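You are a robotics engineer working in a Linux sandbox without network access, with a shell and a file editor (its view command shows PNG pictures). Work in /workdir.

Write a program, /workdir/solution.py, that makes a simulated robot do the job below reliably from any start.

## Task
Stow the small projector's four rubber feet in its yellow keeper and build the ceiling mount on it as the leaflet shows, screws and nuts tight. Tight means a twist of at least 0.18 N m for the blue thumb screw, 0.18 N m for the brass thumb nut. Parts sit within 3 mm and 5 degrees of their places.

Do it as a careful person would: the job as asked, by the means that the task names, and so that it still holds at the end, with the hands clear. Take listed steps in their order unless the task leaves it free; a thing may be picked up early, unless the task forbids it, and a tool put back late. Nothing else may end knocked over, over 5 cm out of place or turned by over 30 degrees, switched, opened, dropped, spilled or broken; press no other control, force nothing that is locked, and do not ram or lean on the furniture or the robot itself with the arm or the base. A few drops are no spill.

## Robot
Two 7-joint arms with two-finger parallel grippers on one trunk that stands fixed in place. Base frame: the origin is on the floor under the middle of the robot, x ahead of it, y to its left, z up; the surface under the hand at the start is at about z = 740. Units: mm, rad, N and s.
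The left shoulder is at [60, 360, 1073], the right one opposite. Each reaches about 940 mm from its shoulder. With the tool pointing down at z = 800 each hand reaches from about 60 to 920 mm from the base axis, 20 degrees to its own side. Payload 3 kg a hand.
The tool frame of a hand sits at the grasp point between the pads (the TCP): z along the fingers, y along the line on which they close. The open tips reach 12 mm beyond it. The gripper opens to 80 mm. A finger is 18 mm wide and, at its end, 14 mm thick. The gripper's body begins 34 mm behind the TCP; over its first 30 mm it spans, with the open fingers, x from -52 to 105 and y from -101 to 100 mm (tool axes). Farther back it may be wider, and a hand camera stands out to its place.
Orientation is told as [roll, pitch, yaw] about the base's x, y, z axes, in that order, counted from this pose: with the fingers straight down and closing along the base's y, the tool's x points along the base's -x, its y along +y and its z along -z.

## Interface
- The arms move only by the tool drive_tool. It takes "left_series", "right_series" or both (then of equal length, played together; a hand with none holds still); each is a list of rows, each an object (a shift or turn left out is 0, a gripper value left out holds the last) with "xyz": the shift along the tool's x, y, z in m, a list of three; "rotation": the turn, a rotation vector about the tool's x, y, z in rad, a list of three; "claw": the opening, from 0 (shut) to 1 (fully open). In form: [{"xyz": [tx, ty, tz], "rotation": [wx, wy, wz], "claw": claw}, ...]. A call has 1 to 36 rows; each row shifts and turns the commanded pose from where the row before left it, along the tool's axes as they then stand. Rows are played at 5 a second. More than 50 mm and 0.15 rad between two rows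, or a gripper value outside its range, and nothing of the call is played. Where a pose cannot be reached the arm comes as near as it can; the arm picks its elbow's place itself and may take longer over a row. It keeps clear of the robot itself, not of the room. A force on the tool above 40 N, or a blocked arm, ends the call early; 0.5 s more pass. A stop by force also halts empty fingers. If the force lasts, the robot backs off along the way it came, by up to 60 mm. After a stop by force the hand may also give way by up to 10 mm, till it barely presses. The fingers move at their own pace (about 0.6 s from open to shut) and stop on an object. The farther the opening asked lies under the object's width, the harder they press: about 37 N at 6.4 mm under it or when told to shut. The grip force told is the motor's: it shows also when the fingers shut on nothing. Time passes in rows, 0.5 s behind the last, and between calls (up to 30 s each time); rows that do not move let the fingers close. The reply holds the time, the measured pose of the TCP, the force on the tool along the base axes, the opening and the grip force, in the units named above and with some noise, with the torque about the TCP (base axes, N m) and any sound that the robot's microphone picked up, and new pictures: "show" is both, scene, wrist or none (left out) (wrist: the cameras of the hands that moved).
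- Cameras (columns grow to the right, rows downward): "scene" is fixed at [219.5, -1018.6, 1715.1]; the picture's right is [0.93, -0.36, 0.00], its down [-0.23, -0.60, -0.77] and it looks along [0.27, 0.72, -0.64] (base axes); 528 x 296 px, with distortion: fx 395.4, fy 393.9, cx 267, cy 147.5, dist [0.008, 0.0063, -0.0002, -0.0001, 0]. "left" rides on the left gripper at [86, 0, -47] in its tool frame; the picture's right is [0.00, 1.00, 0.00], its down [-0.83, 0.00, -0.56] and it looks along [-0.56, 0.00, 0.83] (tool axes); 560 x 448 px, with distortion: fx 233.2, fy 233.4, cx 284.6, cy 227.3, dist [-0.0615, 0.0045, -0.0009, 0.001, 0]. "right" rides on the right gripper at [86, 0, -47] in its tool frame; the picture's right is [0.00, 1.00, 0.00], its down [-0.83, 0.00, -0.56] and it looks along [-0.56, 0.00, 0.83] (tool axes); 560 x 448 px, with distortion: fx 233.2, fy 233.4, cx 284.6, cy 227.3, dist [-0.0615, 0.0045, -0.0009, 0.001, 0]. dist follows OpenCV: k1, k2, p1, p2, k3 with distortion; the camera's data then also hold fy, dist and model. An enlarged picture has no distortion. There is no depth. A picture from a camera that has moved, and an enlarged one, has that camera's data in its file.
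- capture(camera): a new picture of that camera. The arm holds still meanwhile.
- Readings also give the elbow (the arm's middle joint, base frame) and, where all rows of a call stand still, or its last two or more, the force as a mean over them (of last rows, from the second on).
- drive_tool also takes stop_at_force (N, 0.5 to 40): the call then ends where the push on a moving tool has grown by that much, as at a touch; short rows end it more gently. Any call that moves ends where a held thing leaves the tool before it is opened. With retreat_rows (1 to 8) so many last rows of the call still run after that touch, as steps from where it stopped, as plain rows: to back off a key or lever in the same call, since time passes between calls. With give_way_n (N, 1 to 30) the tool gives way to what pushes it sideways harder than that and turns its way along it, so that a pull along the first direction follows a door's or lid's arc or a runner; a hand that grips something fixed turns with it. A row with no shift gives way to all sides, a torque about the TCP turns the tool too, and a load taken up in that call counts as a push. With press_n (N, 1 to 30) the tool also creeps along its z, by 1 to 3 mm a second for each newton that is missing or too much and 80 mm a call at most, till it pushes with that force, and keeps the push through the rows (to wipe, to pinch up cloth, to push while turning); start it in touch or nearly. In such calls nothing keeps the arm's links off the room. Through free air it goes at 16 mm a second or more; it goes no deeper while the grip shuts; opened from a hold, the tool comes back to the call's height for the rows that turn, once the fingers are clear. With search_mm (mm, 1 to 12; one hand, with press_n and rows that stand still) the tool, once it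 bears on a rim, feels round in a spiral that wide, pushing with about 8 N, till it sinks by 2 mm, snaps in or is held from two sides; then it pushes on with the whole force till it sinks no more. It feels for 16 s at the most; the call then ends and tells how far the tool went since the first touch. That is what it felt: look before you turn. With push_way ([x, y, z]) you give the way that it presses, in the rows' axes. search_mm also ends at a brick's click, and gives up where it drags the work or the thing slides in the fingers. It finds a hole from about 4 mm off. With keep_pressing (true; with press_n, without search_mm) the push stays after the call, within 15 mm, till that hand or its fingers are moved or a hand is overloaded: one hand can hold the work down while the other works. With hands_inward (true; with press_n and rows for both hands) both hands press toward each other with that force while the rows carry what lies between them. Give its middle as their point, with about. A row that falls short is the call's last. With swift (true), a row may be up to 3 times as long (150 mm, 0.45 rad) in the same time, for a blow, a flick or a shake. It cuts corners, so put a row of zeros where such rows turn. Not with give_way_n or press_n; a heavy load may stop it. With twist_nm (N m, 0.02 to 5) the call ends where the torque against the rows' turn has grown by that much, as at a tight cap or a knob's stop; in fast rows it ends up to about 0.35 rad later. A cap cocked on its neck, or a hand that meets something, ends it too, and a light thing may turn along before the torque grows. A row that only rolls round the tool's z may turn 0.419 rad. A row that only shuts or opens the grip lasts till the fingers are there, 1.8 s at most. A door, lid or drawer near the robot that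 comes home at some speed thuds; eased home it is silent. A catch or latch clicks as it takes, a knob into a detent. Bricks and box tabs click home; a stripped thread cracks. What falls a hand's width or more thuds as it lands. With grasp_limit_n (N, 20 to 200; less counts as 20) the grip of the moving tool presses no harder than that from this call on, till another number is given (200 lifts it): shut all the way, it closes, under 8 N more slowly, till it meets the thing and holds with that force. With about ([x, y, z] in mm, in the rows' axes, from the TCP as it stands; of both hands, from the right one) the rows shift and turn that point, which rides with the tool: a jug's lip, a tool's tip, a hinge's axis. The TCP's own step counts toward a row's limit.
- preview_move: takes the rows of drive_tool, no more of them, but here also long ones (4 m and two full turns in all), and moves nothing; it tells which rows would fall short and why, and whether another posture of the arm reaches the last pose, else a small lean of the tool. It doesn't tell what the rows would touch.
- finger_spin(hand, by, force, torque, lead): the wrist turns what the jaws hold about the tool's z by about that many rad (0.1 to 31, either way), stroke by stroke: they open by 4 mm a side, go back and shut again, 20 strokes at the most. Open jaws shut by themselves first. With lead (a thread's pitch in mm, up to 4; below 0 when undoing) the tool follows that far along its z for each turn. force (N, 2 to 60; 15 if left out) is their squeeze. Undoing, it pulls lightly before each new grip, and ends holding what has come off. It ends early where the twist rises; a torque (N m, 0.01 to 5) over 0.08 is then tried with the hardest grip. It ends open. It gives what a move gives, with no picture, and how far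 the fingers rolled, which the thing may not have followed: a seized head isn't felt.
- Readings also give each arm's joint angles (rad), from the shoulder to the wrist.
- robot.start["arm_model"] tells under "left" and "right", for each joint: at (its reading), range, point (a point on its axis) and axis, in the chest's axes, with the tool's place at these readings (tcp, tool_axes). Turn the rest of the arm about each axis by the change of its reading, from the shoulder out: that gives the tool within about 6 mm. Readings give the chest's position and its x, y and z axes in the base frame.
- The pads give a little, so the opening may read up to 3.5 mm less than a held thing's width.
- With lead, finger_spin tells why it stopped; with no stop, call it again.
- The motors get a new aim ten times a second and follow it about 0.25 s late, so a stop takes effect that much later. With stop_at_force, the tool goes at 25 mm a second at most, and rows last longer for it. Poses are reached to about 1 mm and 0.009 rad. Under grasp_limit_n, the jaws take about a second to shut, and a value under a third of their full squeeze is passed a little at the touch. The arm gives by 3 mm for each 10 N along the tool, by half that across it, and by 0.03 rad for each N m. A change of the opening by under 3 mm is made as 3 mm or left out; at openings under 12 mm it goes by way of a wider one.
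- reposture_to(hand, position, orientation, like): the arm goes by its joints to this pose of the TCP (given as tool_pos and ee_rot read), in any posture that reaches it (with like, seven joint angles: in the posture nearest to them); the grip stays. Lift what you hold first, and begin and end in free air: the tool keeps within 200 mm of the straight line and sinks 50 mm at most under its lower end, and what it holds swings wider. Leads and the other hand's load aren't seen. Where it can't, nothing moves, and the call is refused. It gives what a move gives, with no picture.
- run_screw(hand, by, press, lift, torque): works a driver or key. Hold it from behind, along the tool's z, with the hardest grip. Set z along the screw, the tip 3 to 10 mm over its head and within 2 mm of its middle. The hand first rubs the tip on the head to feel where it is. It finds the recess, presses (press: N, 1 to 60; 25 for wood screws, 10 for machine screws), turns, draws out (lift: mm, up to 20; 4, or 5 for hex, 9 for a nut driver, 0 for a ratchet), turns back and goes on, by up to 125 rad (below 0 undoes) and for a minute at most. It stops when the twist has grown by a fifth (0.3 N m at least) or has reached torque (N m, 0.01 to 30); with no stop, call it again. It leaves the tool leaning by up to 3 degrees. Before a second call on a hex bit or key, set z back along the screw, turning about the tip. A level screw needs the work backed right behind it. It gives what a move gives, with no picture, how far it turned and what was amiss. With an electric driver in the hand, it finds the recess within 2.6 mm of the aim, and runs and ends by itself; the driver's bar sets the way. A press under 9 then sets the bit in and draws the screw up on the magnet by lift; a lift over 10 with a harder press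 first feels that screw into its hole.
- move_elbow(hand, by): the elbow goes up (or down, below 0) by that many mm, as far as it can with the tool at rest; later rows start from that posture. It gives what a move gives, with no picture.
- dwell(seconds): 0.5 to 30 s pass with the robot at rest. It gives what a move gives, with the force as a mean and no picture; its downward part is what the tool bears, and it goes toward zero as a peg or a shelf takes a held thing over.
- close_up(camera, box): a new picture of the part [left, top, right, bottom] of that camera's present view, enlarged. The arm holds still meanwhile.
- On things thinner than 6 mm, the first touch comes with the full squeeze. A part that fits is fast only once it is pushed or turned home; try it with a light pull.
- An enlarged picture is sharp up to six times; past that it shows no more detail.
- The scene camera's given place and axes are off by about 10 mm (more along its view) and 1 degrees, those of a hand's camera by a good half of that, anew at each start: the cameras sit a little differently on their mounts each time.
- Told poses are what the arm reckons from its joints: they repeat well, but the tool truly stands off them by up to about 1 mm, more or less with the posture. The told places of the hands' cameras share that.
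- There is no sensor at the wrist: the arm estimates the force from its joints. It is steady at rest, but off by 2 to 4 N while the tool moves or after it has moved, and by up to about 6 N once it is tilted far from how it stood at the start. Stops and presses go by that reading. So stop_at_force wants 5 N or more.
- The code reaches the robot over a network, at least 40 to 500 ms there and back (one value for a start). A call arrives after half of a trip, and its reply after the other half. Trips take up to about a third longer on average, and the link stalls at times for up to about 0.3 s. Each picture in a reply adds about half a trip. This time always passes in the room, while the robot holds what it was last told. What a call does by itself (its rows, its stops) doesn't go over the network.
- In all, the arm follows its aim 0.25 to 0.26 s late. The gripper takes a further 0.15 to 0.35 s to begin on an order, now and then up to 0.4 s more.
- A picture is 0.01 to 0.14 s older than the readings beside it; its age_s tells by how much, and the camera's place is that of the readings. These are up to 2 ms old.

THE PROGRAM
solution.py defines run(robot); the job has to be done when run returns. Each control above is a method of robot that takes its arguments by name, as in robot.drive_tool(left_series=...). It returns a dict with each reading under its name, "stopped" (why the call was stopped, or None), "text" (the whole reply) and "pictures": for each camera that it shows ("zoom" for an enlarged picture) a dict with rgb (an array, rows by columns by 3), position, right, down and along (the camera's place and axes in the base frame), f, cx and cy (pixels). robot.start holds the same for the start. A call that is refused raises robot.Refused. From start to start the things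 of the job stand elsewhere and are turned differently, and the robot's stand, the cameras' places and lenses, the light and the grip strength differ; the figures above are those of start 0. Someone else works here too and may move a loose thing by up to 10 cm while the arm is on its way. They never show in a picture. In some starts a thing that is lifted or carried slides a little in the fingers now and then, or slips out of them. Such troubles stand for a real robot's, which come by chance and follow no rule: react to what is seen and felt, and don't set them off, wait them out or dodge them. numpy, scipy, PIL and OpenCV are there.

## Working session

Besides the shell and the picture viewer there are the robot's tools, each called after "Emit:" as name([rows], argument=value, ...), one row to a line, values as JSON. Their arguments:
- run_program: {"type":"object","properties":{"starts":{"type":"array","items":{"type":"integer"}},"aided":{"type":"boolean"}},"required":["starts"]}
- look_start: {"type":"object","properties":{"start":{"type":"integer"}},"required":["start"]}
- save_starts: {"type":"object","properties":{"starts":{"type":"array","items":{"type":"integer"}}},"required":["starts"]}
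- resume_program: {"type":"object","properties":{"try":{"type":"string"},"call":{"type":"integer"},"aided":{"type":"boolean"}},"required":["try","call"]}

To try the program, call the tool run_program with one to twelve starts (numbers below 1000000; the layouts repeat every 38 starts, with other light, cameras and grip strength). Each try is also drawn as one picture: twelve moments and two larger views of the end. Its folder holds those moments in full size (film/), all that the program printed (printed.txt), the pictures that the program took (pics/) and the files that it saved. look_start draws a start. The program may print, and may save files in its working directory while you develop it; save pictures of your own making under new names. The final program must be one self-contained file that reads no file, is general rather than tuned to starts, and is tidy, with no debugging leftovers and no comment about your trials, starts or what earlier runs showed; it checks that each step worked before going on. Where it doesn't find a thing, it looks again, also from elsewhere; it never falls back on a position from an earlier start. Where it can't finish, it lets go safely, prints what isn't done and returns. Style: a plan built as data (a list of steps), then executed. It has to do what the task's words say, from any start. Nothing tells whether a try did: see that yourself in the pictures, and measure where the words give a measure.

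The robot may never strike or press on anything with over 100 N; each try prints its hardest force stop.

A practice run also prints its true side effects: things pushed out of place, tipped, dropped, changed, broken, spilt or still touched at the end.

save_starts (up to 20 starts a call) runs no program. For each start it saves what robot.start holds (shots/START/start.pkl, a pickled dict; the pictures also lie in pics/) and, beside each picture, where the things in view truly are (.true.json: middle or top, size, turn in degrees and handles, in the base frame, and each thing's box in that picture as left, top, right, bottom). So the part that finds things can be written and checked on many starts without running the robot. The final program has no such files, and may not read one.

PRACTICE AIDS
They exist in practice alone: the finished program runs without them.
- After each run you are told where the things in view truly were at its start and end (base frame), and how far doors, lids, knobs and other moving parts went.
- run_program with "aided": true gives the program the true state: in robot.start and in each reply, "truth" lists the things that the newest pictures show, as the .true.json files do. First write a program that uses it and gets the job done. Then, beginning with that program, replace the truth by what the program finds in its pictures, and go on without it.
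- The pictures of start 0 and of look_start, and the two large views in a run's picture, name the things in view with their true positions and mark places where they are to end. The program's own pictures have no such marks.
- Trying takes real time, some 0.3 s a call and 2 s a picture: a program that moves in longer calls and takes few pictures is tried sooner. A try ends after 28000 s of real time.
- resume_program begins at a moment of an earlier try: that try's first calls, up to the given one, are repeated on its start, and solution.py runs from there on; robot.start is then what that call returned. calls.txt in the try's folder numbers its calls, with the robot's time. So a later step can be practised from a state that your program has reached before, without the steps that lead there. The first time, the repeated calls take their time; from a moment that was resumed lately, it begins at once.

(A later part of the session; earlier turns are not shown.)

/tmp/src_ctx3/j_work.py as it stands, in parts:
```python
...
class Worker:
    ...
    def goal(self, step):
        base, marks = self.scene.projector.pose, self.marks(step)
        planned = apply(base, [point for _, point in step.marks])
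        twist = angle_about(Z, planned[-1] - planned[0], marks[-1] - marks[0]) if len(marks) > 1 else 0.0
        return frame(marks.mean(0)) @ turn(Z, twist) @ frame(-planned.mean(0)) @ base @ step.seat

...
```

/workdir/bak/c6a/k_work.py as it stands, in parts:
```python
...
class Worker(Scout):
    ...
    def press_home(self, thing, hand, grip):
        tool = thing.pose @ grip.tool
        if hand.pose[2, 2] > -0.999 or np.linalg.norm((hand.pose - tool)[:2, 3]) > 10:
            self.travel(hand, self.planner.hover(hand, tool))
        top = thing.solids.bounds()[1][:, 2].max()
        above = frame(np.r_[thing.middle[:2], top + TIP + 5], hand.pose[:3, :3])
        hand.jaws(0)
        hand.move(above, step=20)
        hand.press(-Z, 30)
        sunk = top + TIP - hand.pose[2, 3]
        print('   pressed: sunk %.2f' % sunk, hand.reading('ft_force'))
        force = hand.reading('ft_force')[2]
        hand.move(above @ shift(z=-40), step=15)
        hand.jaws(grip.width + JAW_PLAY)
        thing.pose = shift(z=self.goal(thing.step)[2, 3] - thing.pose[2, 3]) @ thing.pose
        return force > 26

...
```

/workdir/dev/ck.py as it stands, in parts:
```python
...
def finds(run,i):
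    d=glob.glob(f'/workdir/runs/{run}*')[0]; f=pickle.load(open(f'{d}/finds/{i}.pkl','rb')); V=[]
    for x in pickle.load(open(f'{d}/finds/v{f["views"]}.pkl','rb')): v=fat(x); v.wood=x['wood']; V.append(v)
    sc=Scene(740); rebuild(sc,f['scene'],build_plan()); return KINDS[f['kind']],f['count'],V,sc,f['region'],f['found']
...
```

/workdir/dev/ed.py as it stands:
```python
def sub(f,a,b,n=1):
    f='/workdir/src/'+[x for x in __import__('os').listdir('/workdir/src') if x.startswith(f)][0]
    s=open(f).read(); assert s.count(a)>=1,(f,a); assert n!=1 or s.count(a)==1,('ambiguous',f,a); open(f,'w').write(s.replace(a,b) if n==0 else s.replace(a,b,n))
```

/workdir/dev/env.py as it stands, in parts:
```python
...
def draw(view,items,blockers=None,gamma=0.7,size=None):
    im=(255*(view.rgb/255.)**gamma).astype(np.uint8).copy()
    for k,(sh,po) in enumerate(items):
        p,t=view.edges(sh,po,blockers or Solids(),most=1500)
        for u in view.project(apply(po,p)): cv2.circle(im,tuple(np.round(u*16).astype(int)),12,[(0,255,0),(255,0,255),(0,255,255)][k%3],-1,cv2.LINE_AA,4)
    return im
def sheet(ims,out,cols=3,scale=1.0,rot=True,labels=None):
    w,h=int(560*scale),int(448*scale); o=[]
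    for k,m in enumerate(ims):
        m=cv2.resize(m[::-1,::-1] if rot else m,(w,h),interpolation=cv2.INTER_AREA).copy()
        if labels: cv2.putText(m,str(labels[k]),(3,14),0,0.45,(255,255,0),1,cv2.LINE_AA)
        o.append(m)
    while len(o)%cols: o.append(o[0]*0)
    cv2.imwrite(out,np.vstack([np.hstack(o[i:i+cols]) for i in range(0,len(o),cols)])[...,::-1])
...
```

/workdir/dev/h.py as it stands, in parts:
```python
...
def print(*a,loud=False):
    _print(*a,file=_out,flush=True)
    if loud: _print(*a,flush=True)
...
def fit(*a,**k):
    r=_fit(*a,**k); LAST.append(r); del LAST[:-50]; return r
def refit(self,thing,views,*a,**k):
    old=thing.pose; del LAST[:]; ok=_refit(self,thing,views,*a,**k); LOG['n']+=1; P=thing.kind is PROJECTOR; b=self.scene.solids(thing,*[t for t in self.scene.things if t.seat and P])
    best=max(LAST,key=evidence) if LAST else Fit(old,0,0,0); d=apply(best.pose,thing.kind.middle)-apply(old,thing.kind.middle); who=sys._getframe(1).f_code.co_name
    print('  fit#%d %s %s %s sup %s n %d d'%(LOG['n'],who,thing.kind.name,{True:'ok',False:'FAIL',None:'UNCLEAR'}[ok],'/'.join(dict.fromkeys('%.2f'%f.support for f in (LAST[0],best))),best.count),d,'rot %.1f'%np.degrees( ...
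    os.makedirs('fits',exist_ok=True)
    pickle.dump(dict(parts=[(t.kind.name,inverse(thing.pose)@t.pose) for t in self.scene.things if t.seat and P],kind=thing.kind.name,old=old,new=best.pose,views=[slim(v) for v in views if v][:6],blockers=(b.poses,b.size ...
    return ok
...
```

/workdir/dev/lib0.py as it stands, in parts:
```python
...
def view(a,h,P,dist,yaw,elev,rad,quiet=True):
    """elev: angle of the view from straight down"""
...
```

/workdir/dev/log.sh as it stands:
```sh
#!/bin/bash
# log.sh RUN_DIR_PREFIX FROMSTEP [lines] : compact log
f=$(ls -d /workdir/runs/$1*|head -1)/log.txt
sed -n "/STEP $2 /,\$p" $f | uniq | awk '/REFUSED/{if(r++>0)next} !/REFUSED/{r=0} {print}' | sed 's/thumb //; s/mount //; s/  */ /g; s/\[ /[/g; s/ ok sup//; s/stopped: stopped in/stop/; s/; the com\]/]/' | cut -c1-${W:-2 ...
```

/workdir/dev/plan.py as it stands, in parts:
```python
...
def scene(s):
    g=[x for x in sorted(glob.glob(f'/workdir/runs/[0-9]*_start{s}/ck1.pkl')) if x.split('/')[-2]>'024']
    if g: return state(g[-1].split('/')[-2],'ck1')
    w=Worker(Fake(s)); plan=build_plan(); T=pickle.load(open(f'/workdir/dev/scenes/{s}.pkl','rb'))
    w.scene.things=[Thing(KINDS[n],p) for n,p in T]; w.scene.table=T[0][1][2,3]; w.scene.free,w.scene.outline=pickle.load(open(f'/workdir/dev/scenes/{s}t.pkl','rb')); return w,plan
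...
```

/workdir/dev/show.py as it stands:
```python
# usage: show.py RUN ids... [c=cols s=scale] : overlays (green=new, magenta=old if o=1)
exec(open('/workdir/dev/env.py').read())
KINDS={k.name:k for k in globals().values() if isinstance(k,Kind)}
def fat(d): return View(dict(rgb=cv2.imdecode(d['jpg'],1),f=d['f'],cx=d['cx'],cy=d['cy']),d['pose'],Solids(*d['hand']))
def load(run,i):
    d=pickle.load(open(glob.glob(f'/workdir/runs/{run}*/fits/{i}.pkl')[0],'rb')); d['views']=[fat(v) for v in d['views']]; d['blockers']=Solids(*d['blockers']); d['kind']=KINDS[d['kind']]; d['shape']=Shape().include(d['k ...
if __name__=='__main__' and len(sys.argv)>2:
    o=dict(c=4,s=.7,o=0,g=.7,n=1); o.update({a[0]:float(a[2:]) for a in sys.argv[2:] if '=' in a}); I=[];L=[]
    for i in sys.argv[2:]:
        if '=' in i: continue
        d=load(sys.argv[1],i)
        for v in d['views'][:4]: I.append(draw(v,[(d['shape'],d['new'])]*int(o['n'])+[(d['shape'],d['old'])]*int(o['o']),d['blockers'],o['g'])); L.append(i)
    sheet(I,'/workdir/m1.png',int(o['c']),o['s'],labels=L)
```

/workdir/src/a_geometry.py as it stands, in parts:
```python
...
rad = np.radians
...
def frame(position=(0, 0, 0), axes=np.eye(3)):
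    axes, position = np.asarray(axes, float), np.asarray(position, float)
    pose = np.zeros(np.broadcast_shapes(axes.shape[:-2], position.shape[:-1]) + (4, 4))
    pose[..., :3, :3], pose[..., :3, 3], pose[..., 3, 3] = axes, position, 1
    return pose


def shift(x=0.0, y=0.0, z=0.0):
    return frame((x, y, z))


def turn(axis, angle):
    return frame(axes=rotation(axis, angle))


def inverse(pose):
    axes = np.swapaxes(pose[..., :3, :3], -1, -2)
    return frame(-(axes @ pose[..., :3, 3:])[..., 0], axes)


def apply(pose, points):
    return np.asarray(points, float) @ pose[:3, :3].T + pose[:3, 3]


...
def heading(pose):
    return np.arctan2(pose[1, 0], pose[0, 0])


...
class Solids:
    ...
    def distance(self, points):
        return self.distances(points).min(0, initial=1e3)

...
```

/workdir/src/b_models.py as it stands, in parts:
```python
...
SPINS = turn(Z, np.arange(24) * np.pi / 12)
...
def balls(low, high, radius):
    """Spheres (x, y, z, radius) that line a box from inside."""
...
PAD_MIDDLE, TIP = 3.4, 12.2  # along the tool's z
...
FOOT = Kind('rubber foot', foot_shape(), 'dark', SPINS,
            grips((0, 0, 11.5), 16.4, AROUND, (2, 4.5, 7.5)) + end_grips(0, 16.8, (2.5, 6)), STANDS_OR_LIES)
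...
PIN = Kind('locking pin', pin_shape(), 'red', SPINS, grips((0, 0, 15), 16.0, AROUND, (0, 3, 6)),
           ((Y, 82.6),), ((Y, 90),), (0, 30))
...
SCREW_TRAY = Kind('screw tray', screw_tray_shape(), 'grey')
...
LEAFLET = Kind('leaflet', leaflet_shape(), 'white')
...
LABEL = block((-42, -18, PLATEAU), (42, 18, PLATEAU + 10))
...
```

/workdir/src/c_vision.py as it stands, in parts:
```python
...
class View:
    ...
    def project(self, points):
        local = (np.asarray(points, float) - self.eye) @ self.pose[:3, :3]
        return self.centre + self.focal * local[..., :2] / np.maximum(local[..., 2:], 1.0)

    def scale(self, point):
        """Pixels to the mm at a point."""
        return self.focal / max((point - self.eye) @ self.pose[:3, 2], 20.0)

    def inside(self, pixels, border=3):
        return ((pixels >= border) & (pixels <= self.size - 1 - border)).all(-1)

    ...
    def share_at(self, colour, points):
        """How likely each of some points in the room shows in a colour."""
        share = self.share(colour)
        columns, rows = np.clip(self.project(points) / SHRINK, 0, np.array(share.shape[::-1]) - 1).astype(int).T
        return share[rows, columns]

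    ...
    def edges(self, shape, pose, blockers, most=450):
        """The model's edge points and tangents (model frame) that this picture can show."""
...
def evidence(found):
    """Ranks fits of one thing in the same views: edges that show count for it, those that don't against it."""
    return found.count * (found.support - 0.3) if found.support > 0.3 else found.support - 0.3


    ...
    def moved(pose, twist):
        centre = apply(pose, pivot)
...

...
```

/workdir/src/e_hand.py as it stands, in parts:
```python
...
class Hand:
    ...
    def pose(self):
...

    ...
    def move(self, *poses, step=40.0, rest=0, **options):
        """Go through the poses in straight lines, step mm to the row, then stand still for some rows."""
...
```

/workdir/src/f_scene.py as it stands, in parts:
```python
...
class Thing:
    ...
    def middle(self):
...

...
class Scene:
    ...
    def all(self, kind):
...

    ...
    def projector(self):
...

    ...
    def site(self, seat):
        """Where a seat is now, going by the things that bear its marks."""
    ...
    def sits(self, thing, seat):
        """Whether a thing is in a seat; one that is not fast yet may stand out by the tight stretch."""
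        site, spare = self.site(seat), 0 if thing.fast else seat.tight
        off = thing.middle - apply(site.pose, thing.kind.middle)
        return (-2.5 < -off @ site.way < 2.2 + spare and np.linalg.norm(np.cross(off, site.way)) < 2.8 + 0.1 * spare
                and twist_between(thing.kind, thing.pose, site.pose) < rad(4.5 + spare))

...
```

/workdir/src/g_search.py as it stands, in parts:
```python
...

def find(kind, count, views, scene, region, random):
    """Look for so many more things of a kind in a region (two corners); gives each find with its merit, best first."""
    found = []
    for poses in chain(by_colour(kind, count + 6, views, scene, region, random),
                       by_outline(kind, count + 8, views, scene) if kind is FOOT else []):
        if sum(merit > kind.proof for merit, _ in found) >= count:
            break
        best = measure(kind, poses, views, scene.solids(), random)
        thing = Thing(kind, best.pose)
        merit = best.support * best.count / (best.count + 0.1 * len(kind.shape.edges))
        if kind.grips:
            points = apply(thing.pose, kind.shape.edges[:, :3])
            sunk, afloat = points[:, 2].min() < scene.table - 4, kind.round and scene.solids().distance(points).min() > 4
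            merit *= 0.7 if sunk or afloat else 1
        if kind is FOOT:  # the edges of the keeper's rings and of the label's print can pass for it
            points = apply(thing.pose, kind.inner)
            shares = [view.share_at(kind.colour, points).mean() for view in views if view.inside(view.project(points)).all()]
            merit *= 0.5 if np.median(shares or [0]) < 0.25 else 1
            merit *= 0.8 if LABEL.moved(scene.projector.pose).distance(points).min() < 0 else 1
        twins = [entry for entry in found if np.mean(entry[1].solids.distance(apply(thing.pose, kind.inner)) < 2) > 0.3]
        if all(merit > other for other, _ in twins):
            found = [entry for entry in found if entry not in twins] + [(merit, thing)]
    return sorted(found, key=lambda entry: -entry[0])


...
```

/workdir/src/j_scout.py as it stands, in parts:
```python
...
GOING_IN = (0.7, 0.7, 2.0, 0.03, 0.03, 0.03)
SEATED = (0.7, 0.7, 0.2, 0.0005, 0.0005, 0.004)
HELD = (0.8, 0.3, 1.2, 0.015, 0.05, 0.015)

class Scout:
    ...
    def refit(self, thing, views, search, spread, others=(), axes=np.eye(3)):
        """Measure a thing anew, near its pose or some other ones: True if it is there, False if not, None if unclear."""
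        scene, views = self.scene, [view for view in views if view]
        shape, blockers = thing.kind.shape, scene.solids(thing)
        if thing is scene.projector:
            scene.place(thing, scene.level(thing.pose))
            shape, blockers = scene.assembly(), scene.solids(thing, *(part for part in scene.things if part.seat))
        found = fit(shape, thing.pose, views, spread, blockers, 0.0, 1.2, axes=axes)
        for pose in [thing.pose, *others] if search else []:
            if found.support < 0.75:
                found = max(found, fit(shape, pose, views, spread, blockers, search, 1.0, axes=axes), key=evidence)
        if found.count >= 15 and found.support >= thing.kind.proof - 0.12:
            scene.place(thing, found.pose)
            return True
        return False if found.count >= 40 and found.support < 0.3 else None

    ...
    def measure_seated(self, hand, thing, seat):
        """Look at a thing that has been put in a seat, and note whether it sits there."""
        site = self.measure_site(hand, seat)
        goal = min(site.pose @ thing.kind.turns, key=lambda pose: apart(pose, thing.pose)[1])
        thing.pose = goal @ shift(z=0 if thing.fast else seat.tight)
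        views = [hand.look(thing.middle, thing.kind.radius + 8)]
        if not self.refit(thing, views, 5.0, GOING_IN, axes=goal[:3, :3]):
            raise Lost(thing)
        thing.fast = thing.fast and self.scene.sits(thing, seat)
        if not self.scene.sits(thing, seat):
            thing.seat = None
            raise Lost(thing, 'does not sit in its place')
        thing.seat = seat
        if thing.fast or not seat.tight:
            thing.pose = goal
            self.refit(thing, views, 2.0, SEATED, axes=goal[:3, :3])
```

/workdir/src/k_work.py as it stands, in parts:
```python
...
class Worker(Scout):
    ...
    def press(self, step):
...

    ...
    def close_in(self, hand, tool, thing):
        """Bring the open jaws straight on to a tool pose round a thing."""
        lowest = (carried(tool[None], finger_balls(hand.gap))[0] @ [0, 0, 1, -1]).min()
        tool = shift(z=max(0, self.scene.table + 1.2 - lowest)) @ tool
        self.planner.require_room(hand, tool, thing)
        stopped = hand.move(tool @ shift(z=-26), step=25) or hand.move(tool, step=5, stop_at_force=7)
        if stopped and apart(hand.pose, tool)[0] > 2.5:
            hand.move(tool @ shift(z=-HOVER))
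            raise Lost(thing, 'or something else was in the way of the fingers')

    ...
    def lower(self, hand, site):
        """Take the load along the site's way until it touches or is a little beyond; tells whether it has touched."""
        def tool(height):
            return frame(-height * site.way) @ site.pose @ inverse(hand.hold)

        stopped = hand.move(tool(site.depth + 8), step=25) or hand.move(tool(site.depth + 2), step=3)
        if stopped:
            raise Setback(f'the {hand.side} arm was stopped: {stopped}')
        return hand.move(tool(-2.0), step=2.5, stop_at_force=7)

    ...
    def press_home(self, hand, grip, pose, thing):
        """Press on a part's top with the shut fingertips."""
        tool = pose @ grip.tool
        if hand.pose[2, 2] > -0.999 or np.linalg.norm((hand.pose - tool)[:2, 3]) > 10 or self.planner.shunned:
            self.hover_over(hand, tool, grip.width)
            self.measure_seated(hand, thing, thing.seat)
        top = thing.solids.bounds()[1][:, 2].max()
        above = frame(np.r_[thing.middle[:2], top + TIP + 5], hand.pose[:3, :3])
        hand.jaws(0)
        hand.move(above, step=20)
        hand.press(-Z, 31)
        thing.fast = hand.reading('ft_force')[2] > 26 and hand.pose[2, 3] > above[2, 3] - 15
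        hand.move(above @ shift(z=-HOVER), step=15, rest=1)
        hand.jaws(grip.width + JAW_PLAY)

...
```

Emit:
run_program(starts=[0,4,21,11])

```text
start 0: the program ran to its end; ended at 830 s after 581 calls; force stops 0; side effects: none; picture: runs/024_start0/film.png
truly, at the start (base frame, mm): small projector middle [672.0, 15.0, 787.0], turned -179.0 degrees; rubber foot middle [772.0, 78.0, 838.0], turned -179.0 degrees; rubber foot middle [773.0, -66.0, 838.0], turned -179.0 degrees; rubber foot middle [572.0, 75.0, 838.0], turned -179.0 degrees; rubber foot middle [573.0, -69.0, 838.0], turned -179.0 degrees; white spacer middle [596.0, -440.0, 749.0], turned -167.0 degrees; white spacer middle [614.0, -403.0, 749.0], turned -74.0 degrees; white spacer middle [580.0, -154.0, 749.0], turned 43.0 degrees; white spacer middle [472.0, 47.0, 749.0], turned 77.0 degrees; mount arm middle [633.0, 389.0, 752.0], turned 80.0 degrees; mount arm middle [621.0, 211.0, 758.0], turned -83.0 degrees; mount disc middle [770.0, -322.0, 764.0], turned 5.0 degrees; drop post middle [795.0, 316.0, 784.0], turned -68.0 degrees; red locking pin middle [551.0, -337.0, 764.0], turned -90.0 degrees; blue thumb screw middle [478.0, -122.0, 753.0], turned -24.0 degrees; blue thumb screw middle [457.0, -68.0, 753.0], turned 94.0 degrees
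truly, at the end (base frame, mm): small projector middle [673.0, 15.0, 787.0], turned -179.0 degrees; rubber foot middle [672.0, 7.0, 837.0], turned -179.0 degrees; rubber foot middle [376.0, 134.0, 749.0], turned -113.0 degrees; rubber foot middle [727.0, 88.0, 830.0], turned -146.0 degrees; rubber foot middle [579.0, 9.0, 829.0], turned -174.0 degrees; white spacer middle [596.0, -440.0, 749.0], turned -167.0 degrees; white spacer middle [614.0, -403.0, 749.0], turned -74.0 degrees; white spacer middle [580.0, -154.0, 749.0], turned 43.0 degrees; white spacer middle [472.0, 47.0, 749.0], turned 77.0 degrees; mount arm middle [633.0, 389.0, 752.0], turned 80.0 degrees; mount arm middle [621.0, 211.0, 758.0], turned -83.0 degrees; mount disc middle [770.0, -322.0, 764.0], turned 5.0 degrees; drop post middle [795.0, 316.0, 784.0], turned -68.0 degrees; red locking pin middle [551.0, -337.0, 764.0], turned -90.0 degrees; blue thumb screw middle [478.0, -122.0, 753.0], turned -24.0 degrees; blue thumb screw middle [457.0, -68.0, 753.0], turned 94.0 degrees
GAVE UP at 2: the right arm was stopped: it fell short t 830 cpu 91 | 3:drive_tool was refused: 31 is not a number from 1 to 30 | 3:drive_tool was refused: 31 is not a number from 1 to 30 | 3:rubber foot is not seen where it should be | 2:left arm was stopped: it fell short | 2:left arm was stopped: it fell short | 2:left arm was stopped: stopped (left hand): held thing left t | 2:left arm was stopped: it fell short | 2:left arm was stopped: it fell short (23 events)

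start 4: the program ran to its end; ended at 657 s after 492 calls; force stops 0; side effects: none; picture: runs/024_start4/film.png
truly, at the start (base frame, mm): small projector middle [655.0, 113.0, 787.0], turned -178.0 degrees; rubber foot middle [753.0, 177.0, 838.0], turned -178.0 degrees; rubber foot middle [758.0, 33.0, 838.0], turned -178.0 degrees; rubber foot middle [553.0, 171.0, 838.0], turned -178.0 degrees; rubber foot middle [558.0, 27.0, 838.0], turned -178.0 degrees; white spacer middle [479.0, -303.0, 749.0], turned -162.0 degrees; white spacer middle [726.0, -134.0, 749.0], turned 156.0 degrees; white spacer middle [536.0, -173.0, 757.0], turned 31.0 degrees; white spacer middle [395.0, 5.0, 749.0], turned 86.0 degrees; mount arm middle [560.0, 390.0, 764.0], turned 119.0 degrees; mount arm middle [595.0, 327.0, 764.0], turned -61.0 degrees; mount disc middle [872.0, -248.0, 764.0], turned 75.0 degrees; drop post middle [794.0, 465.0, 784.0], turned 26.0 degrees; red locking pin middle [547.0, -206.0, 764.0], turned -95.0 degrees; blue thumb screw middle [634.0, -337.0, 753.0], turned -33.0 degrees; blue thumb screw middle [474.0, -13.0, 753.0], turned -54.0 degrees
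truly, at the end (base frame, mm): small projector middle [655.0, 113.0, 787.0], turned -178.0 degrees; rubber foot middle [706.0, 187.0, 834.0], turned -164.0 degrees; rubber foot middle [758.0, 33.0, 838.0], turned -178.0 degrees; rubber foot middle [553.0, 171.0, 838.0], turned -178.0 degrees; rubber foot middle [558.0, 27.0, 838.0], turned -178.0 degrees; white spacer middle [479.0, -303.0, 749.0], turned -162.0 degrees; white spacer middle [726.0, -134.0, 749.0], turned 156.0 degrees; white spacer middle [536.0, -173.0, 757.0], turned 31.0 degrees; white spacer middle [395.0, 5.0, 749.0], turned 86.0 degrees; mount arm middle [560.0, 390.0, 764.0], turned 119.0 degrees; mount arm middle [595.0, 327.0, 764.0], turned -61.0 degrees; mount disc middle [872.0, -248.0, 764.0], turned 75.0 degrees; drop post middle [794.0, 465.0, 784.0], turned 26.0 degrees; red locking pin middle [547.0, -206.0, 764.0], turned -95.0 degrees; blue thumb screw middle [634.0, -337.0, 753.0], turned -33.0 degrees; blue thumb screw middle [474.0, -13.0, 753.0], turned -54.0 degrees
GAVE UP at 3: drive_tool was refused: 31 is not a number from 1 to 30 t 657 cpu 82 | 3:drive_tool was refused: 31 is not a number from 1 to 30 | 3:drive_tool was refused: 31 is not a number from 1 to 30 | 3:drive_tool was refused: 31 is not a number from 1 to 30 | 3:drive_tool was refused: 31 is not a number from 1 to 30 | 3:drive_tool was refused: 31 is not a number from 1 to 30 | 3:drive_tool was refused: 31 is not a number from 1 to 30 | 3:drive_tool was refused: 31 is not a number from 1 to 30 | 3:drive_tool was refused: 31 is not a number from 1 to 30 (24 events)

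start 21: the program ran to its end; ended at 855 s after 573 calls; force stops 0; side effects: none; picture: runs/024_start21/film.png
truly, at the start (base frame, mm): small projector middle [698.0, 83.0, 787.0], turned 94.0 degrees; rubber foot middle [765.0, -12.0, 838.0], turned 94.0 degrees; rubber foot middle [622.0, -22.0, 838.0], turned 94.0 degrees; rubber foot middle [752.0, 187.0, 838.0], turned 94.0 degrees; rubber foot middle [609.0, 178.0, 838.0], turned 94.0 degrees; white spacer middle [402.0, -57.0, 749.0], turned -107.0 degrees; white spacer middle [463.0, 83.0, 749.0], turned -107.0 degrees; white spacer middle [538.0, -44.0, 749.0], turned -26.0 degrees; white spacer middle [427.0, -251.0, 749.0], turned 176.0 degrees; mount arm middle [564.0, 379.0, 764.0], turned 116.0 degrees; mount arm middle [595.0, 314.0, 764.0], turned -64.0 degrees; mount disc middle [814.0, -246.0, 764.0], turned -91.0 degrees; drop post middle [795.0, 443.0, 784.0], turned -48.0 degrees; red locking pin middle [551.0, -237.0, 764.0], turned -90.0 degrees; blue thumb screw middle [523.0, 88.0, 753.0], turned 37.0 degrees; blue thumb screw middle [475.0, -306.0, 753.0], turned -56.0 degrees
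truly, at the end (base frame, mm): small projector middle [644.0, 121.0, 787.0], turned 109.0 degrees; rubber foot middle [734.0, 46.0, 838.0], turned 109.0 degrees; rubber foot middle [597.0, 0.0, 838.0], turned 109.0 degrees; rubber foot middle [728.0, 93.0, 834.0], turned 138.0 degrees; rubber foot middle [533.0, 190.0, 838.0], turned 109.0 degrees; white spacer middle [402.0, -57.0, 749.0], turned -107.0 degrees; white spacer middle [463.0, 83.0, 749.0], turned -107.0 degrees; white spacer middle [538.0, -44.0, 749.0], turned -26.0 degrees; white spacer middle [427.0, -251.0, 749.0], turned 176.0 degrees; mount arm middle [564.0, 379.0, 764.0], turned 116.0 degrees; mount arm middle [595.0, 314.0, 764.0], turned -64.0 degrees; mount disc middle [814.0, -246.0, 764.0], turned -91.0 degrees; drop post middle [795.0, 443.0, 784.0], turned -48.0 degrees; red locking pin middle [551.0, -237.0, 764.0], turned -90.0 degrees; blue thumb screw middle [348.0, 160.0, 753.0], turned -59.0 degrees; blue thumb screw middle [475.0, -306.0, 753.0], turned -56.0 degrees
GAVE UP at 3: drive_tool was refused: 31 is not a number from 1 to 30 t 855 cpu 108 | 1:thumb screw is not seen where it should be | pull | 3:drive_tool was refused: 31 is not a number from 1 to 30 | 3:drive_tool was refused: 31 is not a number from 1 to 30 | 3:drive_tool was refused: 31 is not a number from 1 to 30 | 3:drive_tool was refused: 31 is not a number from 1 to 30 | 3:drive_tool was refused: 31 is not a number from 1 to 30 | 3:drive_tool was refused: 31 is not a number from 1 to 30 (26 events)

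start 11: the program ran to its end; ended at 870 s after 549 calls; force stops 0; side effects: none; picture: runs/024_start11/film.png
truly, at the start (base frame, mm): small projector middle [726.0, 89.0, 787.0], turned -16.0 degrees; rubber foot middle [613.0, 58.0, 838.0], turned -16.0 degrees; rubber foot middle [652.0, 196.0, 838.0], turned -16.0 degrees; rubber foot middle [805.0, 3.0, 838.0], turned -16.0 degrees; rubber foot middle [845.0, 141.0, 838.0], turned -16.0 degrees; white spacer middle [573.0, -154.0, 757.0], turned 48.0 degrees; white spacer middle [843.0, -274.0, 749.0], turned -17.0 degrees; white spacer middle [442.0, -158.0, 749.0], turned -79.0 degrees; white spacer middle [771.0, -328.0, 749.0], turned 87.0 degrees; mount arm middle [601.0, 433.0, 753.0], turned -61.0 degrees; mount arm middle [649.0, 298.0, 764.0], turned -94.0 degrees; mount disc middle [820.0, -170.0, 764.0], turned -90.0 degrees; drop post middle [827.0, 403.0, 760.0], turned -179.0 degrees; red locking pin middle [601.0, -237.0, 764.0], turned -90.0 degrees; blue thumb screw middle [517.0, -18.0, 753.0], turned -167.0 degrees; blue thumb screw middle [677.0, -330.0, 753.0], turned 64.0 degrees
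truly, at the end (base frame, mm): small projector middle [675.0, 73.0, 787.0], turned -16.0 degrees; rubber foot middle [562.0, 42.0, 838.0], turned -16.0 degrees; rubber foot middle [602.0, 19.0, 834.0], turned -1.0 degrees; rubber foot middle [754.0, -13.0, 838.0], turned -16.0 degrees; rubber foot middle [793.0, 126.0, 838.0], turned -16.0 degrees; white spacer middle [573.0, -154.0, 757.0], turned 48.0 degrees; white spacer middle [843.0, -274.0, 749.0], turned -17.0 degrees; white spacer middle [442.0, -158.0, 749.0], turned -79.0 degrees; white spacer middle [771.0, -328.0, 749.0], turned 87.0 degrees; mount arm middle [601.0, 433.0, 753.0], turned -61.0 degrees; mount arm middle [649.0, 298.0, 764.0], turned -94.0 degrees; mount disc middle [820.0, -170.0, 764.0], turned -90.0 degrees; drop post middle [827.0, 403.0, 760.0], turned -179.0 degrees; red locking pin middle [601.0, -237.0, 764.0], turned -90.0 degrees; blue thumb screw middle [517.0, -18.0, 753.0], turned -167.0 degrees; blue thumb screw middle [677.0, -330.0, 753.0], turned 64.0 degrees
GAVE UP at 3: drive_tool was refused: 31 is not a number from 1 to 30 t 870 cpu 100 | pull | 3:drive_tool was refused: 31 is not a number from 1 to 30 | 3:drive_tool was refused: 31 is not a number from 1 to 30 | 3:drive_tool was refused: 31 is not a number from 1 to 30 | 3:drive_tool was refused: 31 is not a number from 1 to 30 | 3:drive_tool was refused: 31 is not a number from 1 to 30 | 3:drive_tool was refused: 31 is not a number from 1 to 30 | 3:drive_tool was refused: 31 is not a number from 1 to 30 (25 events)
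```

```bash
cd /workdir; W=170 dev/log.sh 024_start0 2 75
```

```text
STEP 2 place rubber foot 1 in the keeper
 sits False out 7.00 aside 218.07 angle 0.0
 transfer rubber foot left [571. 75. 837.] -> [725. 87. 822.] final lean [0, 0] w 16.4 cpu 64
 fit#6 sight rubber foot 0.82 n 79 d [0.45 -0.17 0.54] rot 0.2
 gap 14.6
 fit#7 measure_hold rubber foot 0.77 n 49 d [0.29 -1.04 -0.22] rot 0.3
 fit#8 measure_projector projector 0.78 n 517 d [-0.09 0.16 0.55] rot 0.1
 fit#9 measure_hold rubber foot 0.75/0.80 n 50 d [0.57 -0.53 -0.49] rot 8.4
 lowered NO TOUCH [0.23 -0.38 0.56] [-2.3 0.3 3.2]
 fit#10 measure_projector projector 0.81 n 410 d [0.62 -0.28 -0. ] rot 0.1
 fit#11 measure_projector projector 0.85 n 511 d [-0.12 -0.11 0.03] rot 0.1
 fit#12 measure_seated rubber foot 0.76 n 63 d [-0.09 0.12 0.7 ] rot 0.9
 sits True out 3.70 aside 0.16 angle 0.9
== checkpoint step 3 call 271 t 373.9 cpu 65
STEP 3 press rubber foot 1 in the keeper
 fit#13 measure_projector projector 0.74/0.75 n 560 d [-0.15 -0.14 0.07] rot 0.0
 fit#14 measure_seated rubber foot 0.77 n 63 d [-0.29 0.49 0.13] rot 1.9
 sits True out 3.13 aside 0.57 angle 1.9
 REFUSED after 278 drive_tool was refused: 31 is not a number from 1 to 30 left [0.3 0.77 0.11 1.48 -0.1 0.89 -0.61] -> 0
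 SETBACK sb1 call 278: drive_tool was refused: 31 is not a number from 1 to 30 @ press>press_home>press>play>call>call
 fit#15 measure_projector projector 0.75 n 627 d [-0.34 0.22 -0.51] rot 0.1
 fit#16 measure_seated rubber foot 0.37/0.52 n 59 d [1.26 -0.82 -0.91] rot 0.2
 sits True out 2.09 aside 1.50 angle 0.2
 REFUSED after 285 drive_tool was refused: 31 is not a number from 1 to 30 left [0.23 0.79 0.2 1.47 -0.18 0.9 -1.87] -> 0
 SETBACK sb2 call 285: drive_tool was refused: 31 is not a number from 1 to 30 @ press>press_home>press>play>call>call
 fit#17 measure_projector projector 0.76 n 574 d [0.39 0.02 0.3 ] rot 0.0
 fit#18 measure_seated rubber foot UNCLEAR sup 0.40/0.45 n 59 d [0.03 -1.2 -0.75] rot 0.9
 SETBACK sb3 call 290: the rubber foot is not seen where it should be @ press>press_home>measure_seated
 fit#19 locate_projector projector 0.68 n 1435 d [-0.27 0.2 -0.78] rot 0.1
 projector moved by 1.0
 fit#20 look_about rubber foot 0.94 n 272 d [0.28 -0.47 0.11] rot 0.5
 fit#21 look_about arm 0.92 n 1188 d [-0.61 0.11 -0.47] rot 0.4
 fit#22 look_about arm tray 0.74 n 735 d [-0.72 -0.11 -0.63] rot 0.1
 find#17 rubber foot x1 4v 1s 0.68(844,28,768 99°)
STEP 2 place rubber foot 1 in the keeper
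 sits False out 7.00 aside 218.07 angle 0.0
 transfer rubber foot left [573. -69. 837.] -> [725. 88. 822.] final lean [0, 0] w 16.4 cpu 68
 fit#23 sight rubber foot 0.84 n 76 d [0.34 -0.19 0.58] rot 0.7
 gap 14.6
 fit#24 measure_hold rubber foot 0.89 n 48 d [0.04 -0.98 -0.06] rot 3.4
 fit#25 measure_projector projector 0.69 n 458 d [0.37 0.13 0.9 ] rot 0.0
 fit#26 measure_hold rubber foot 0.93 n 50 d [-0.37 0.21 -0.28] rot 2.8
 SETBACK sb4 call 332: the left arm was stopped: it fell short @ place>install>lower
 transfer rubber foot left [726. 88. 846.] -> [726. 88. 822.] final lean [6, 6] w 16.4 cpu 69
 fit#27 measure_projector projector 0.79 n 585 d [-0.29 -0.12 -0.11] rot 0.1
 fit#28 measure_hold rubber foot 0.80 n 47 d [0.16 0.74 0.61] rot 3.6
 SETBACK sb5 call 342: the left arm was stopped: it fell short @ place>install>lower
 transfer rubber foot left [726. 87. 846.] -> [562. 3. 820.] STOP lean [9, 9] w 16.4 cpu 71
 [344 reposture_to STOP: stopped (left hand): the held thing left the tool; the commanded pose is now the measured one] [-0.5 0.9 -0.5]
 SETBACK sb6 call 344: the left arm was stopped: stopped (left hand): the held thing left the tool; the commanded pose is now the measured one @ place>travel>follow_path>
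 fit#29 locate_projector projector 0.67 n 1572 d [0.12 -0.02 -0.7 ] rot 0.1
 projector moved by 0.8
 fit#30 look_about spacer 0.77 n 683 d [-0.73 0.72 -0.39] rot 0.3
 find#18 rubber foot x1 4v 1s 0.74(631,125,786 88°) 0.35(470,-109,752 6°)
 sits False out 7.11 aside 47.54 angle 0.5
 transfer rubber foot left [772. 77. 837.] -> [725. 88. 822.] final lean [0, 0] w 16.4 cpu 73
 fit#31 sight rubber foot 0.81 n 83 d [0.09 -0.16 0.67] rot 0.5
 gap 14.6
 fit#32 measure_hold rubber foot 0.70 n 50 d [0.04 -1.17 -0.3 ] rot 0.3
 fit#33 measure_projector projector 0.74 n 500 d [0.22 0. 1.23] rot 0.0
 fit#34 measure_hold rubber foot 0.85 n 50 d [0.41 -0.24 -0.26] rot 1.5
 SETBACK sb7 call 387: the left arm was stopped: it fell short @ place>install>lower
 transfer rubber foot left [726. 87. 846.] -> [726. 88. 823.] final lean [1, 1] w 16.4 cpu 73
 fit#35 measure_projector projector 0.70 n 402 d [-0.43 -0.01 -0.56] rot 0.1
 fit#36 measure_hold rubber foot 0.90 n 49 d [-0.19 -0.07 0.06] rot 2.7
 SETBACK sb8 call 395: the left arm was stopped: it fell short @ place>install>lower
 transfer rubber foot left [726. 87. 846.] -> [725. 87. 822.] final lean [4, 4] w 16.4 cpu 74
 fit#37 measure_projector projector 0.73/0.74 n 560 d [-0.32 -0.14 0.11] rot 0.4
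 fit#38 measure_hold rubber foot 0.88 n 47 d [-0.01 -0.23 0.21] rot 1.0
 SETBACK sb9 call 403: the left arm was stopped: it fell short @ place>install>lower
 transfer rubber foot left [726. 86. 846.] -> [726. 87. 822.] final lean [5, 5] w 16.4 cpu 74
 fit#39 measure_projector projector 0.76 n 616 d [0.57 0.32 0.26] rot 0.3
 fit#40 measure_hold rubber foot 0.92 n 47 d [0.08 0.14 0.31] rot 2.1
 SETBACK sb10 call 411: the left arm was stopped: it fell short @ place>install>lower
 transfer rubber foot left [727. 87. 846.] -> [726. 88. 823.] final lean [7, 7] w 16.4 cpu 74
```

```bash
cd /workdir && python dev/show.py 024_start0 7 9 14 16 18 24 26 28 c=4 s=.62 g=.55
```

```text
(no output)
```

View /workdir/m1.png

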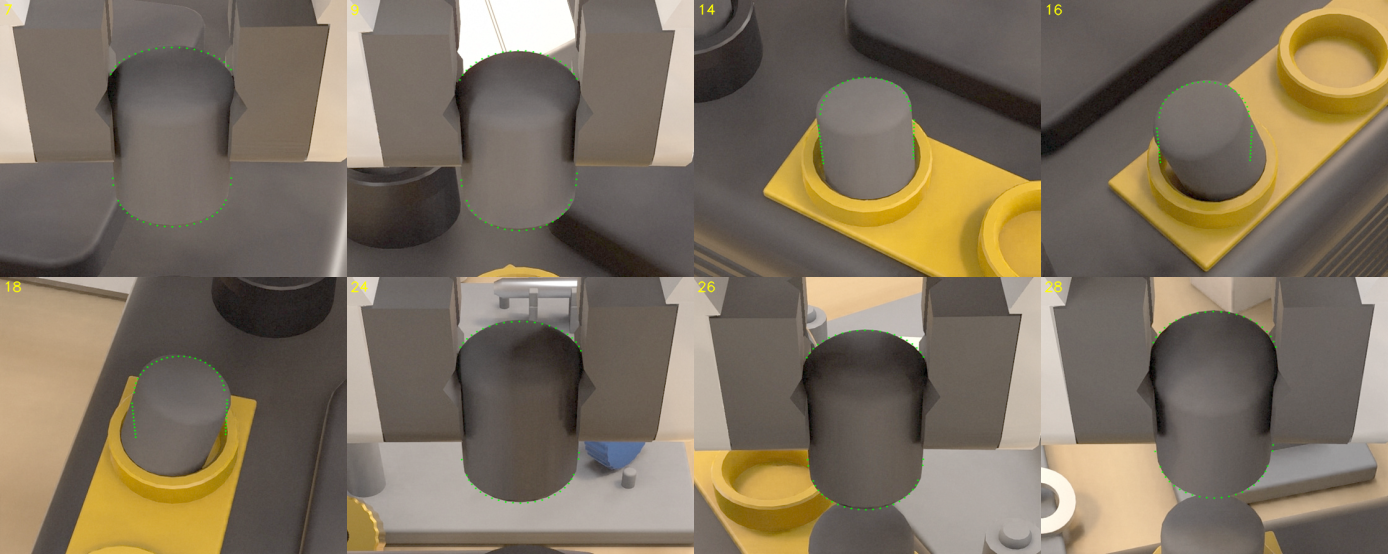

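```bash
cd /workdir && python - <<'E'
exec(open('/workdir/dev/ed.py').read())
sub('k',"hand.press(-Z, 31)","hand.press(-Z, 30)")
sub('k',"frame(np.r_[thing.middle[:2], top + TIP + 5]","frame(np.r_[self.scene.site(thing.seat).pose[:2, 3], top + TIP + 5]")
sub('k',"""        stopped = hand.move(tool(site.depth + 8), step=25) or hand.move(tool(site.depth + 2), step=3)
""","""        stopped = hand.move(tool(site.depth + 8), tool(site.depth + 3), step=8, stop_at_force=11)
""")
sub('k',"""        stopped = hand.move(tool @ shift(z=-26), step=25) or hand.move(tool, step=5, stop_at_force=7)
""","""        stopped = hand.move(tool @ shift(z=-26), step=8, stop_at_force=11) or hand.move(tool, step=5, stop_at_force=7)
""")
sub('j',"HELD = (0.8, 0.3, 1.2, 0.015, 0.05, 0.015)","HELD = (0.8, 0.3, 1.2, 0.015, 0.025, 0.015)")
sub('j','''        for pose in [thing.pose, *others] if search else []:
            if found.support < 0.75:
                found = max(found, fit(shape, pose, views, spread, blockers, search, 1.0, axes=axes), key=evidence)
''','''        for poses, margin in (([thing.pose], 1.0), (others, 1.3)):
            if found.support < 0.75 and len(poses):
                best = max((fit(shape, pose, views, spread, blockers, search, 1.0, axes=axes) for pose in poses), key=evidence)
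                found = best if evidence(best) > max(margin * evidence(found), evidence(found)) else found
''')
sub('j','''        if not self.refit(thing, views, 5.0, GOING_IN, axes=goal[:3, :3]):
''','''        leaning = thing.pose @ SPINS[::4] @ turn(X, rad(13)) @ inverse(SPINS[::4]) if seat.tight else ()
        if not self.refit(thing, views, 5.0, GOING_IN, leaning, goal[:3, :3]):
''')
sub('f',"< rad(4.5 + spare))","< rad(20 if spare else 4.5))")
sub('f',"2.8 + 0.1 * spare","(4.0 if spare else 2.8)")
s=open('src/g_search.py').read()
a=s.index("        merit = best.support * best.count"); b=s.index("        twins = [")
s=s[:a]+"        merit = best.support * best.count / (best.count + 0.1 * len(kind.shape.edges)) * credit(thing, views, scene)\n"+s[b:]
s=s.replace("        if sum(merit > kind.proof for merit, _ in found) >= count:","        if kind is not FOOT and sum(merit > kind.proof for merit, _ in found) >= count:")
s=s.replace('''def find(kind, count''','''def credit(thing, views, scene):
    """How far a find is to be believed, going by what it lies on or in."""
    kind, solids = thing.kind, scene.solids()
    if not kind.grips:
        return 1.0
    points = apply(thing.pose, kind.shape.edges[:, :3])
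    lowest = points[points[:, 2] < points[:, 2].min() + 2].mean(0)
    doubts = [(0.7, lowest[2] < scene.table - 3.5), (0.7, kind.round and solids.distance(points).min() > 4),
              (0.5, any(big.solids.distance(thing.middle[None])[0] < 1.5 for big in [scene.projector] + scene.all(LEAFLET)))]
    if kind is FOOT:  # shadows, the keeper's rings and the print on the label can pass for one
        inner = apply(thing.pose, kind.inner)
        shares = [view.share_at(kind.colour, inner).mean() for view in views if view.inside(view.project(inner)).all()]
        doubts += [(0.5, np.median(shares or [0]) < 0.25), (0.5, solids.distance([lowest - 3 * Z])[0] > 1.5),
                   (0.8, LABEL.moved(scene.projector.pose).distance(inner).min() < 0)]
    return np.prod([factor for factor, applies in doubts if applies])


def find(kind, count''')
open('src/g_search.py','w').write(s)
E
cat > dev/t.py <<'E'
exec(open('/workdir/dev/ck.py').read())
for f in sorted(glob.glob('/workdir/runs/024_start0/finds/[0-9]*.pkl'),key=lambda f:int(f.split('/')[-1][:-4]))[15:]:
    i=int(f.split('/')[-1][:-4]); k,n,V,sc,R,old=finds('024_start0',i); t=time.time()
    if k is FOOT: F=find(k,n,V,sc,R,np.random.default_rng(0)); print(i,n,len(V),'%.0fs'%(time.time()-t),*['%.2f(%d,%d,%d %d°)'%(m,*t.middle,np.degrees(np.arccos(np.clip(t.pose[2,2],-1,1)))) for m,t in F[:4]])
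E
python dev/t.py; W=170 dev/log.sh 024_start21 0 60 | grep -v "fit#.*look_about"
```

```text
17 1 4 8s 0.70(726,86,830 173°) 0.69(780,-80,827 90°) 0.63(613,217,752 100°) 0.49(786,213,754 88°)
18 1 4 4s 0.76(578,9,828 2°) 0.72(573,-68,831 86°) 0.71(571,74,830 104°) 0.70(722,84,835 86°)
STEP 0 find_things 
 calibrated 7 7 [0.87 -0.72 -0.05 -0.2 -0.32 -0.04] [687.44 82.8 738.71] 93.73
 calibrated 7 7 [0.5 -0.48 -2.37 0.08 -0.03 0.15] [686.89 81.42 739.09] 93.75
 find#1 leaflet x1 60v 3s 0.72(943,117,874 0°)
 find#2 disc x1 60v 2s 0.78(813,-246,763 0°)
 find#3 arm x2 60v 3s 0.83(563,378,762 0°) 0.81(595,313,763 0°)
 find#4 drop post x1 60v 3s 0.85(795,441,783 0°)
 find#5 screw tray x1 60v 2s 0.75(586,-185,755 0°)
 find#6 arm tray x1 60v 2s 0.78(579,346,751 0°)
 find#7 post stand x1 60v 1s 0.75(775,324,748 0°)
 find#8 locking pin x1 60v 11s 0.53(551,-237,763 88°) 0.36(549,-277,739 97°)
 find#9 screw x4 60v 4s 0.77(652,-306,752 90°) 0.76(474,-306,752 89°) 0.74(523,86,752 89°) 0.73(531,-117,760 90°)
 find#10 nut x2 60v 2s 0.86(458,-6,747 0°) 0.83(511,-181,755 1°)
 find#11 spacer x4 60v 3s 0.81(427,-251,748 0°) 0.78(538,-44,748 0°) 0.77(463,81,749 0°) 0.73(403,-56,748 0°)
 find#12 locking pin x1 4v 8s 0.49(551,-236,763 90°) 0.29(513,-230,743 91°)
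 find#13 locking pin x1 4v 6s 0.47(551,-236,763 90°)
 find#14 locking pin x1 4v 6s 0.48(551,-237,763 90°) 0.28(548,-271,741 88°)
 find#15 locking pin x1 60v 5s 0.53(551,-237,763 89°) 0.38(550,-247,748 87°)
 find#16 locking pin x1 4v 9s 0.49(551,-236,763 90°) 0.33(547,-243,737 89°)
 find#17 locking pin x1 4v 11s 0.49(551,-237,763 89°) 0.33(547,-271,737 89°)
 find#18 locking pin x1 4v 10s 0.49(551,-237,763 89°) 0.34(548,-256,738 88°)
== checkpoint step 1 call 276 t 435.8 cpu 97
STEP 1 draw_near 
 transfer screw left [524. 87. 753.] -> [347. 435. 752.] STOP lean [29, 29] w 25.8 cpu 98
 fit#14 sight screw FAIL sup 0.00 n 250 d [0. 0. 0.] rot 0.0
 SETBACK sb1 call 280: the screw is not seen where it should be @ draw_near>pick>sight
 find#19 screw x1 4v 2s 0.71(535,163,752 90°)
 transfer screw right [536. 164. 753.] -> [343. 164. 752.] STOP lean [37, 0] w 41.3 cpu 101
 fit#19 sight screw 0.65/0.64 n 251 d [-0.11 1.47 0.37] rot 1.4
 gap 40.8
 fit#20 measure_hold screw 0.80 n 239 d [0.61 -0.19 0.11] rot 1.4
 fit#21 measure_hold screw 0.83 n 239 d [0.24 -0.19 0.11] rot 0.3
 lowered touch [0.13 -0.06 1.1 ] [-1.5 1. 1.6]
 fit#22 sight screw 0.33/0.76 n 249 d [3.32 -5.27 0.32] rot 0.4
 PULL left [687.16 82.11 738.9 ] -> [628.23 117.21 738.9 ] 13 deg cpu 101
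 fit#23 measure_projector projector 0.71/0.72 n 388 d [-0.06 -1.27 -0.11] rot 0.0
 gap 25.5
 fit#24 locate_projector projector 0.67/0.68 n 1385 d [5.08 1.16 -0.37] rot 1.6
 projector moved by 8.4
== checkpoint step 2 call 337 t 543.0 cpu 102
STEP 2 place rubber foot 1 in the keeper
 sits False out 7.83 aside 218.33 angle 0.6
 transfer rubber foot left [670. 235. 836.] -> [729. 92. 820.] final lean [0, 0] w 16.4 cpu 103
```

```bash
cd /workdir && cat > dev/t.py <<'E'
exec(open('/workdir/dev/ck.py').read())
k,n,V,sc,R,old=finds('024_start21',12); tr=sc.all(SCREW_TRAY)[0]; p=old[0][1]
print(np.degrees(heading(tr.pose)),(inverse(tr.pose)@p)[:3], sc.solids().distance(apply(p,PIN.shape.edges[:,:3])).min())
I=[draw(v,[(SCREW_TRAY.shape,tr.pose),(PIN.shape,p)]) for v in V[:2]]
k,n,V,sc,R,old=finds('024_start21',8); v=max(V,key=lambda v:v.inside(v.project(apply(tr.pose,SCREW_TRAY.balls[:,:3]))).mean()*v.scale(tr.middle)**.3); I.append(draw(v,[(SCREW_TRAY.shape,tr.pose),(PIN.shape,p)]))
sheet(I,'/workdir/m1.png',3,.9)
for s in (0,1,4,5,9,11,12,13,15,16,21,24,31,32):
    T=pickle.load(open(f'/workdir/dev/scenes/{s}.pkl','rb')); g=lambda n:[p for m,p in T if m==n][0]; print(s,'%.0f'%np.degrees(heading(g('screw tray'))),(inverse(g('screw tray'))@g('locking pin'))[:3,2:].T.ravel().round(1),end='; ')
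E
python dev/t.py
```

```text
-0.10514194768021669 [[  0.01   0.01  -1.   -43.3 ]
 [ -0.3   -0.95  -0.01 -52.13]
 [ -0.95   0.3   -0.01  24.04]] 7.8684289066196165
0 -0 [ -1.    0.    0.  -43.7 -52.2  23.4]; 1 0 [ -1.    0.    0.  -43.9 -52.2  23.1]; 4 -5 [ -1.    0.    0.  -44.  -52.6  24.2]; 5 0 [ -1.    0.    0.  -43.6 -52.1  23.2]; 9 -0 [ -1.    0.    0.  -43.4 -52.2  23.2]; 11 0 [ -1.   -0.    0.  -43.6 -52.1  23.4]; 12 -0 [ -1.    0.    0.  -45.  -51.9  23.9]; 13 -0 [ -1.    0.    0.  -43.6 -51.7  23.8]; 15 -0 [ -1.    0.   -0.  -43.  -51.8  23.6]; 16 6 [ -1.    0.    0.  -43.1 -52.4  23.4]; 21 -0 [ -1.    0.    0.  -43.4 -52.   23.4]; 24 -2 [ -1.    0.   -0.  -43.7 -52.2  24.1]; 31 -0 [ -1.    0.   -0.  -43.5 -52.3  23.8]; 32 -0 [ -1.    0.    0.  -42.6 -51.7  23.4]; 
```

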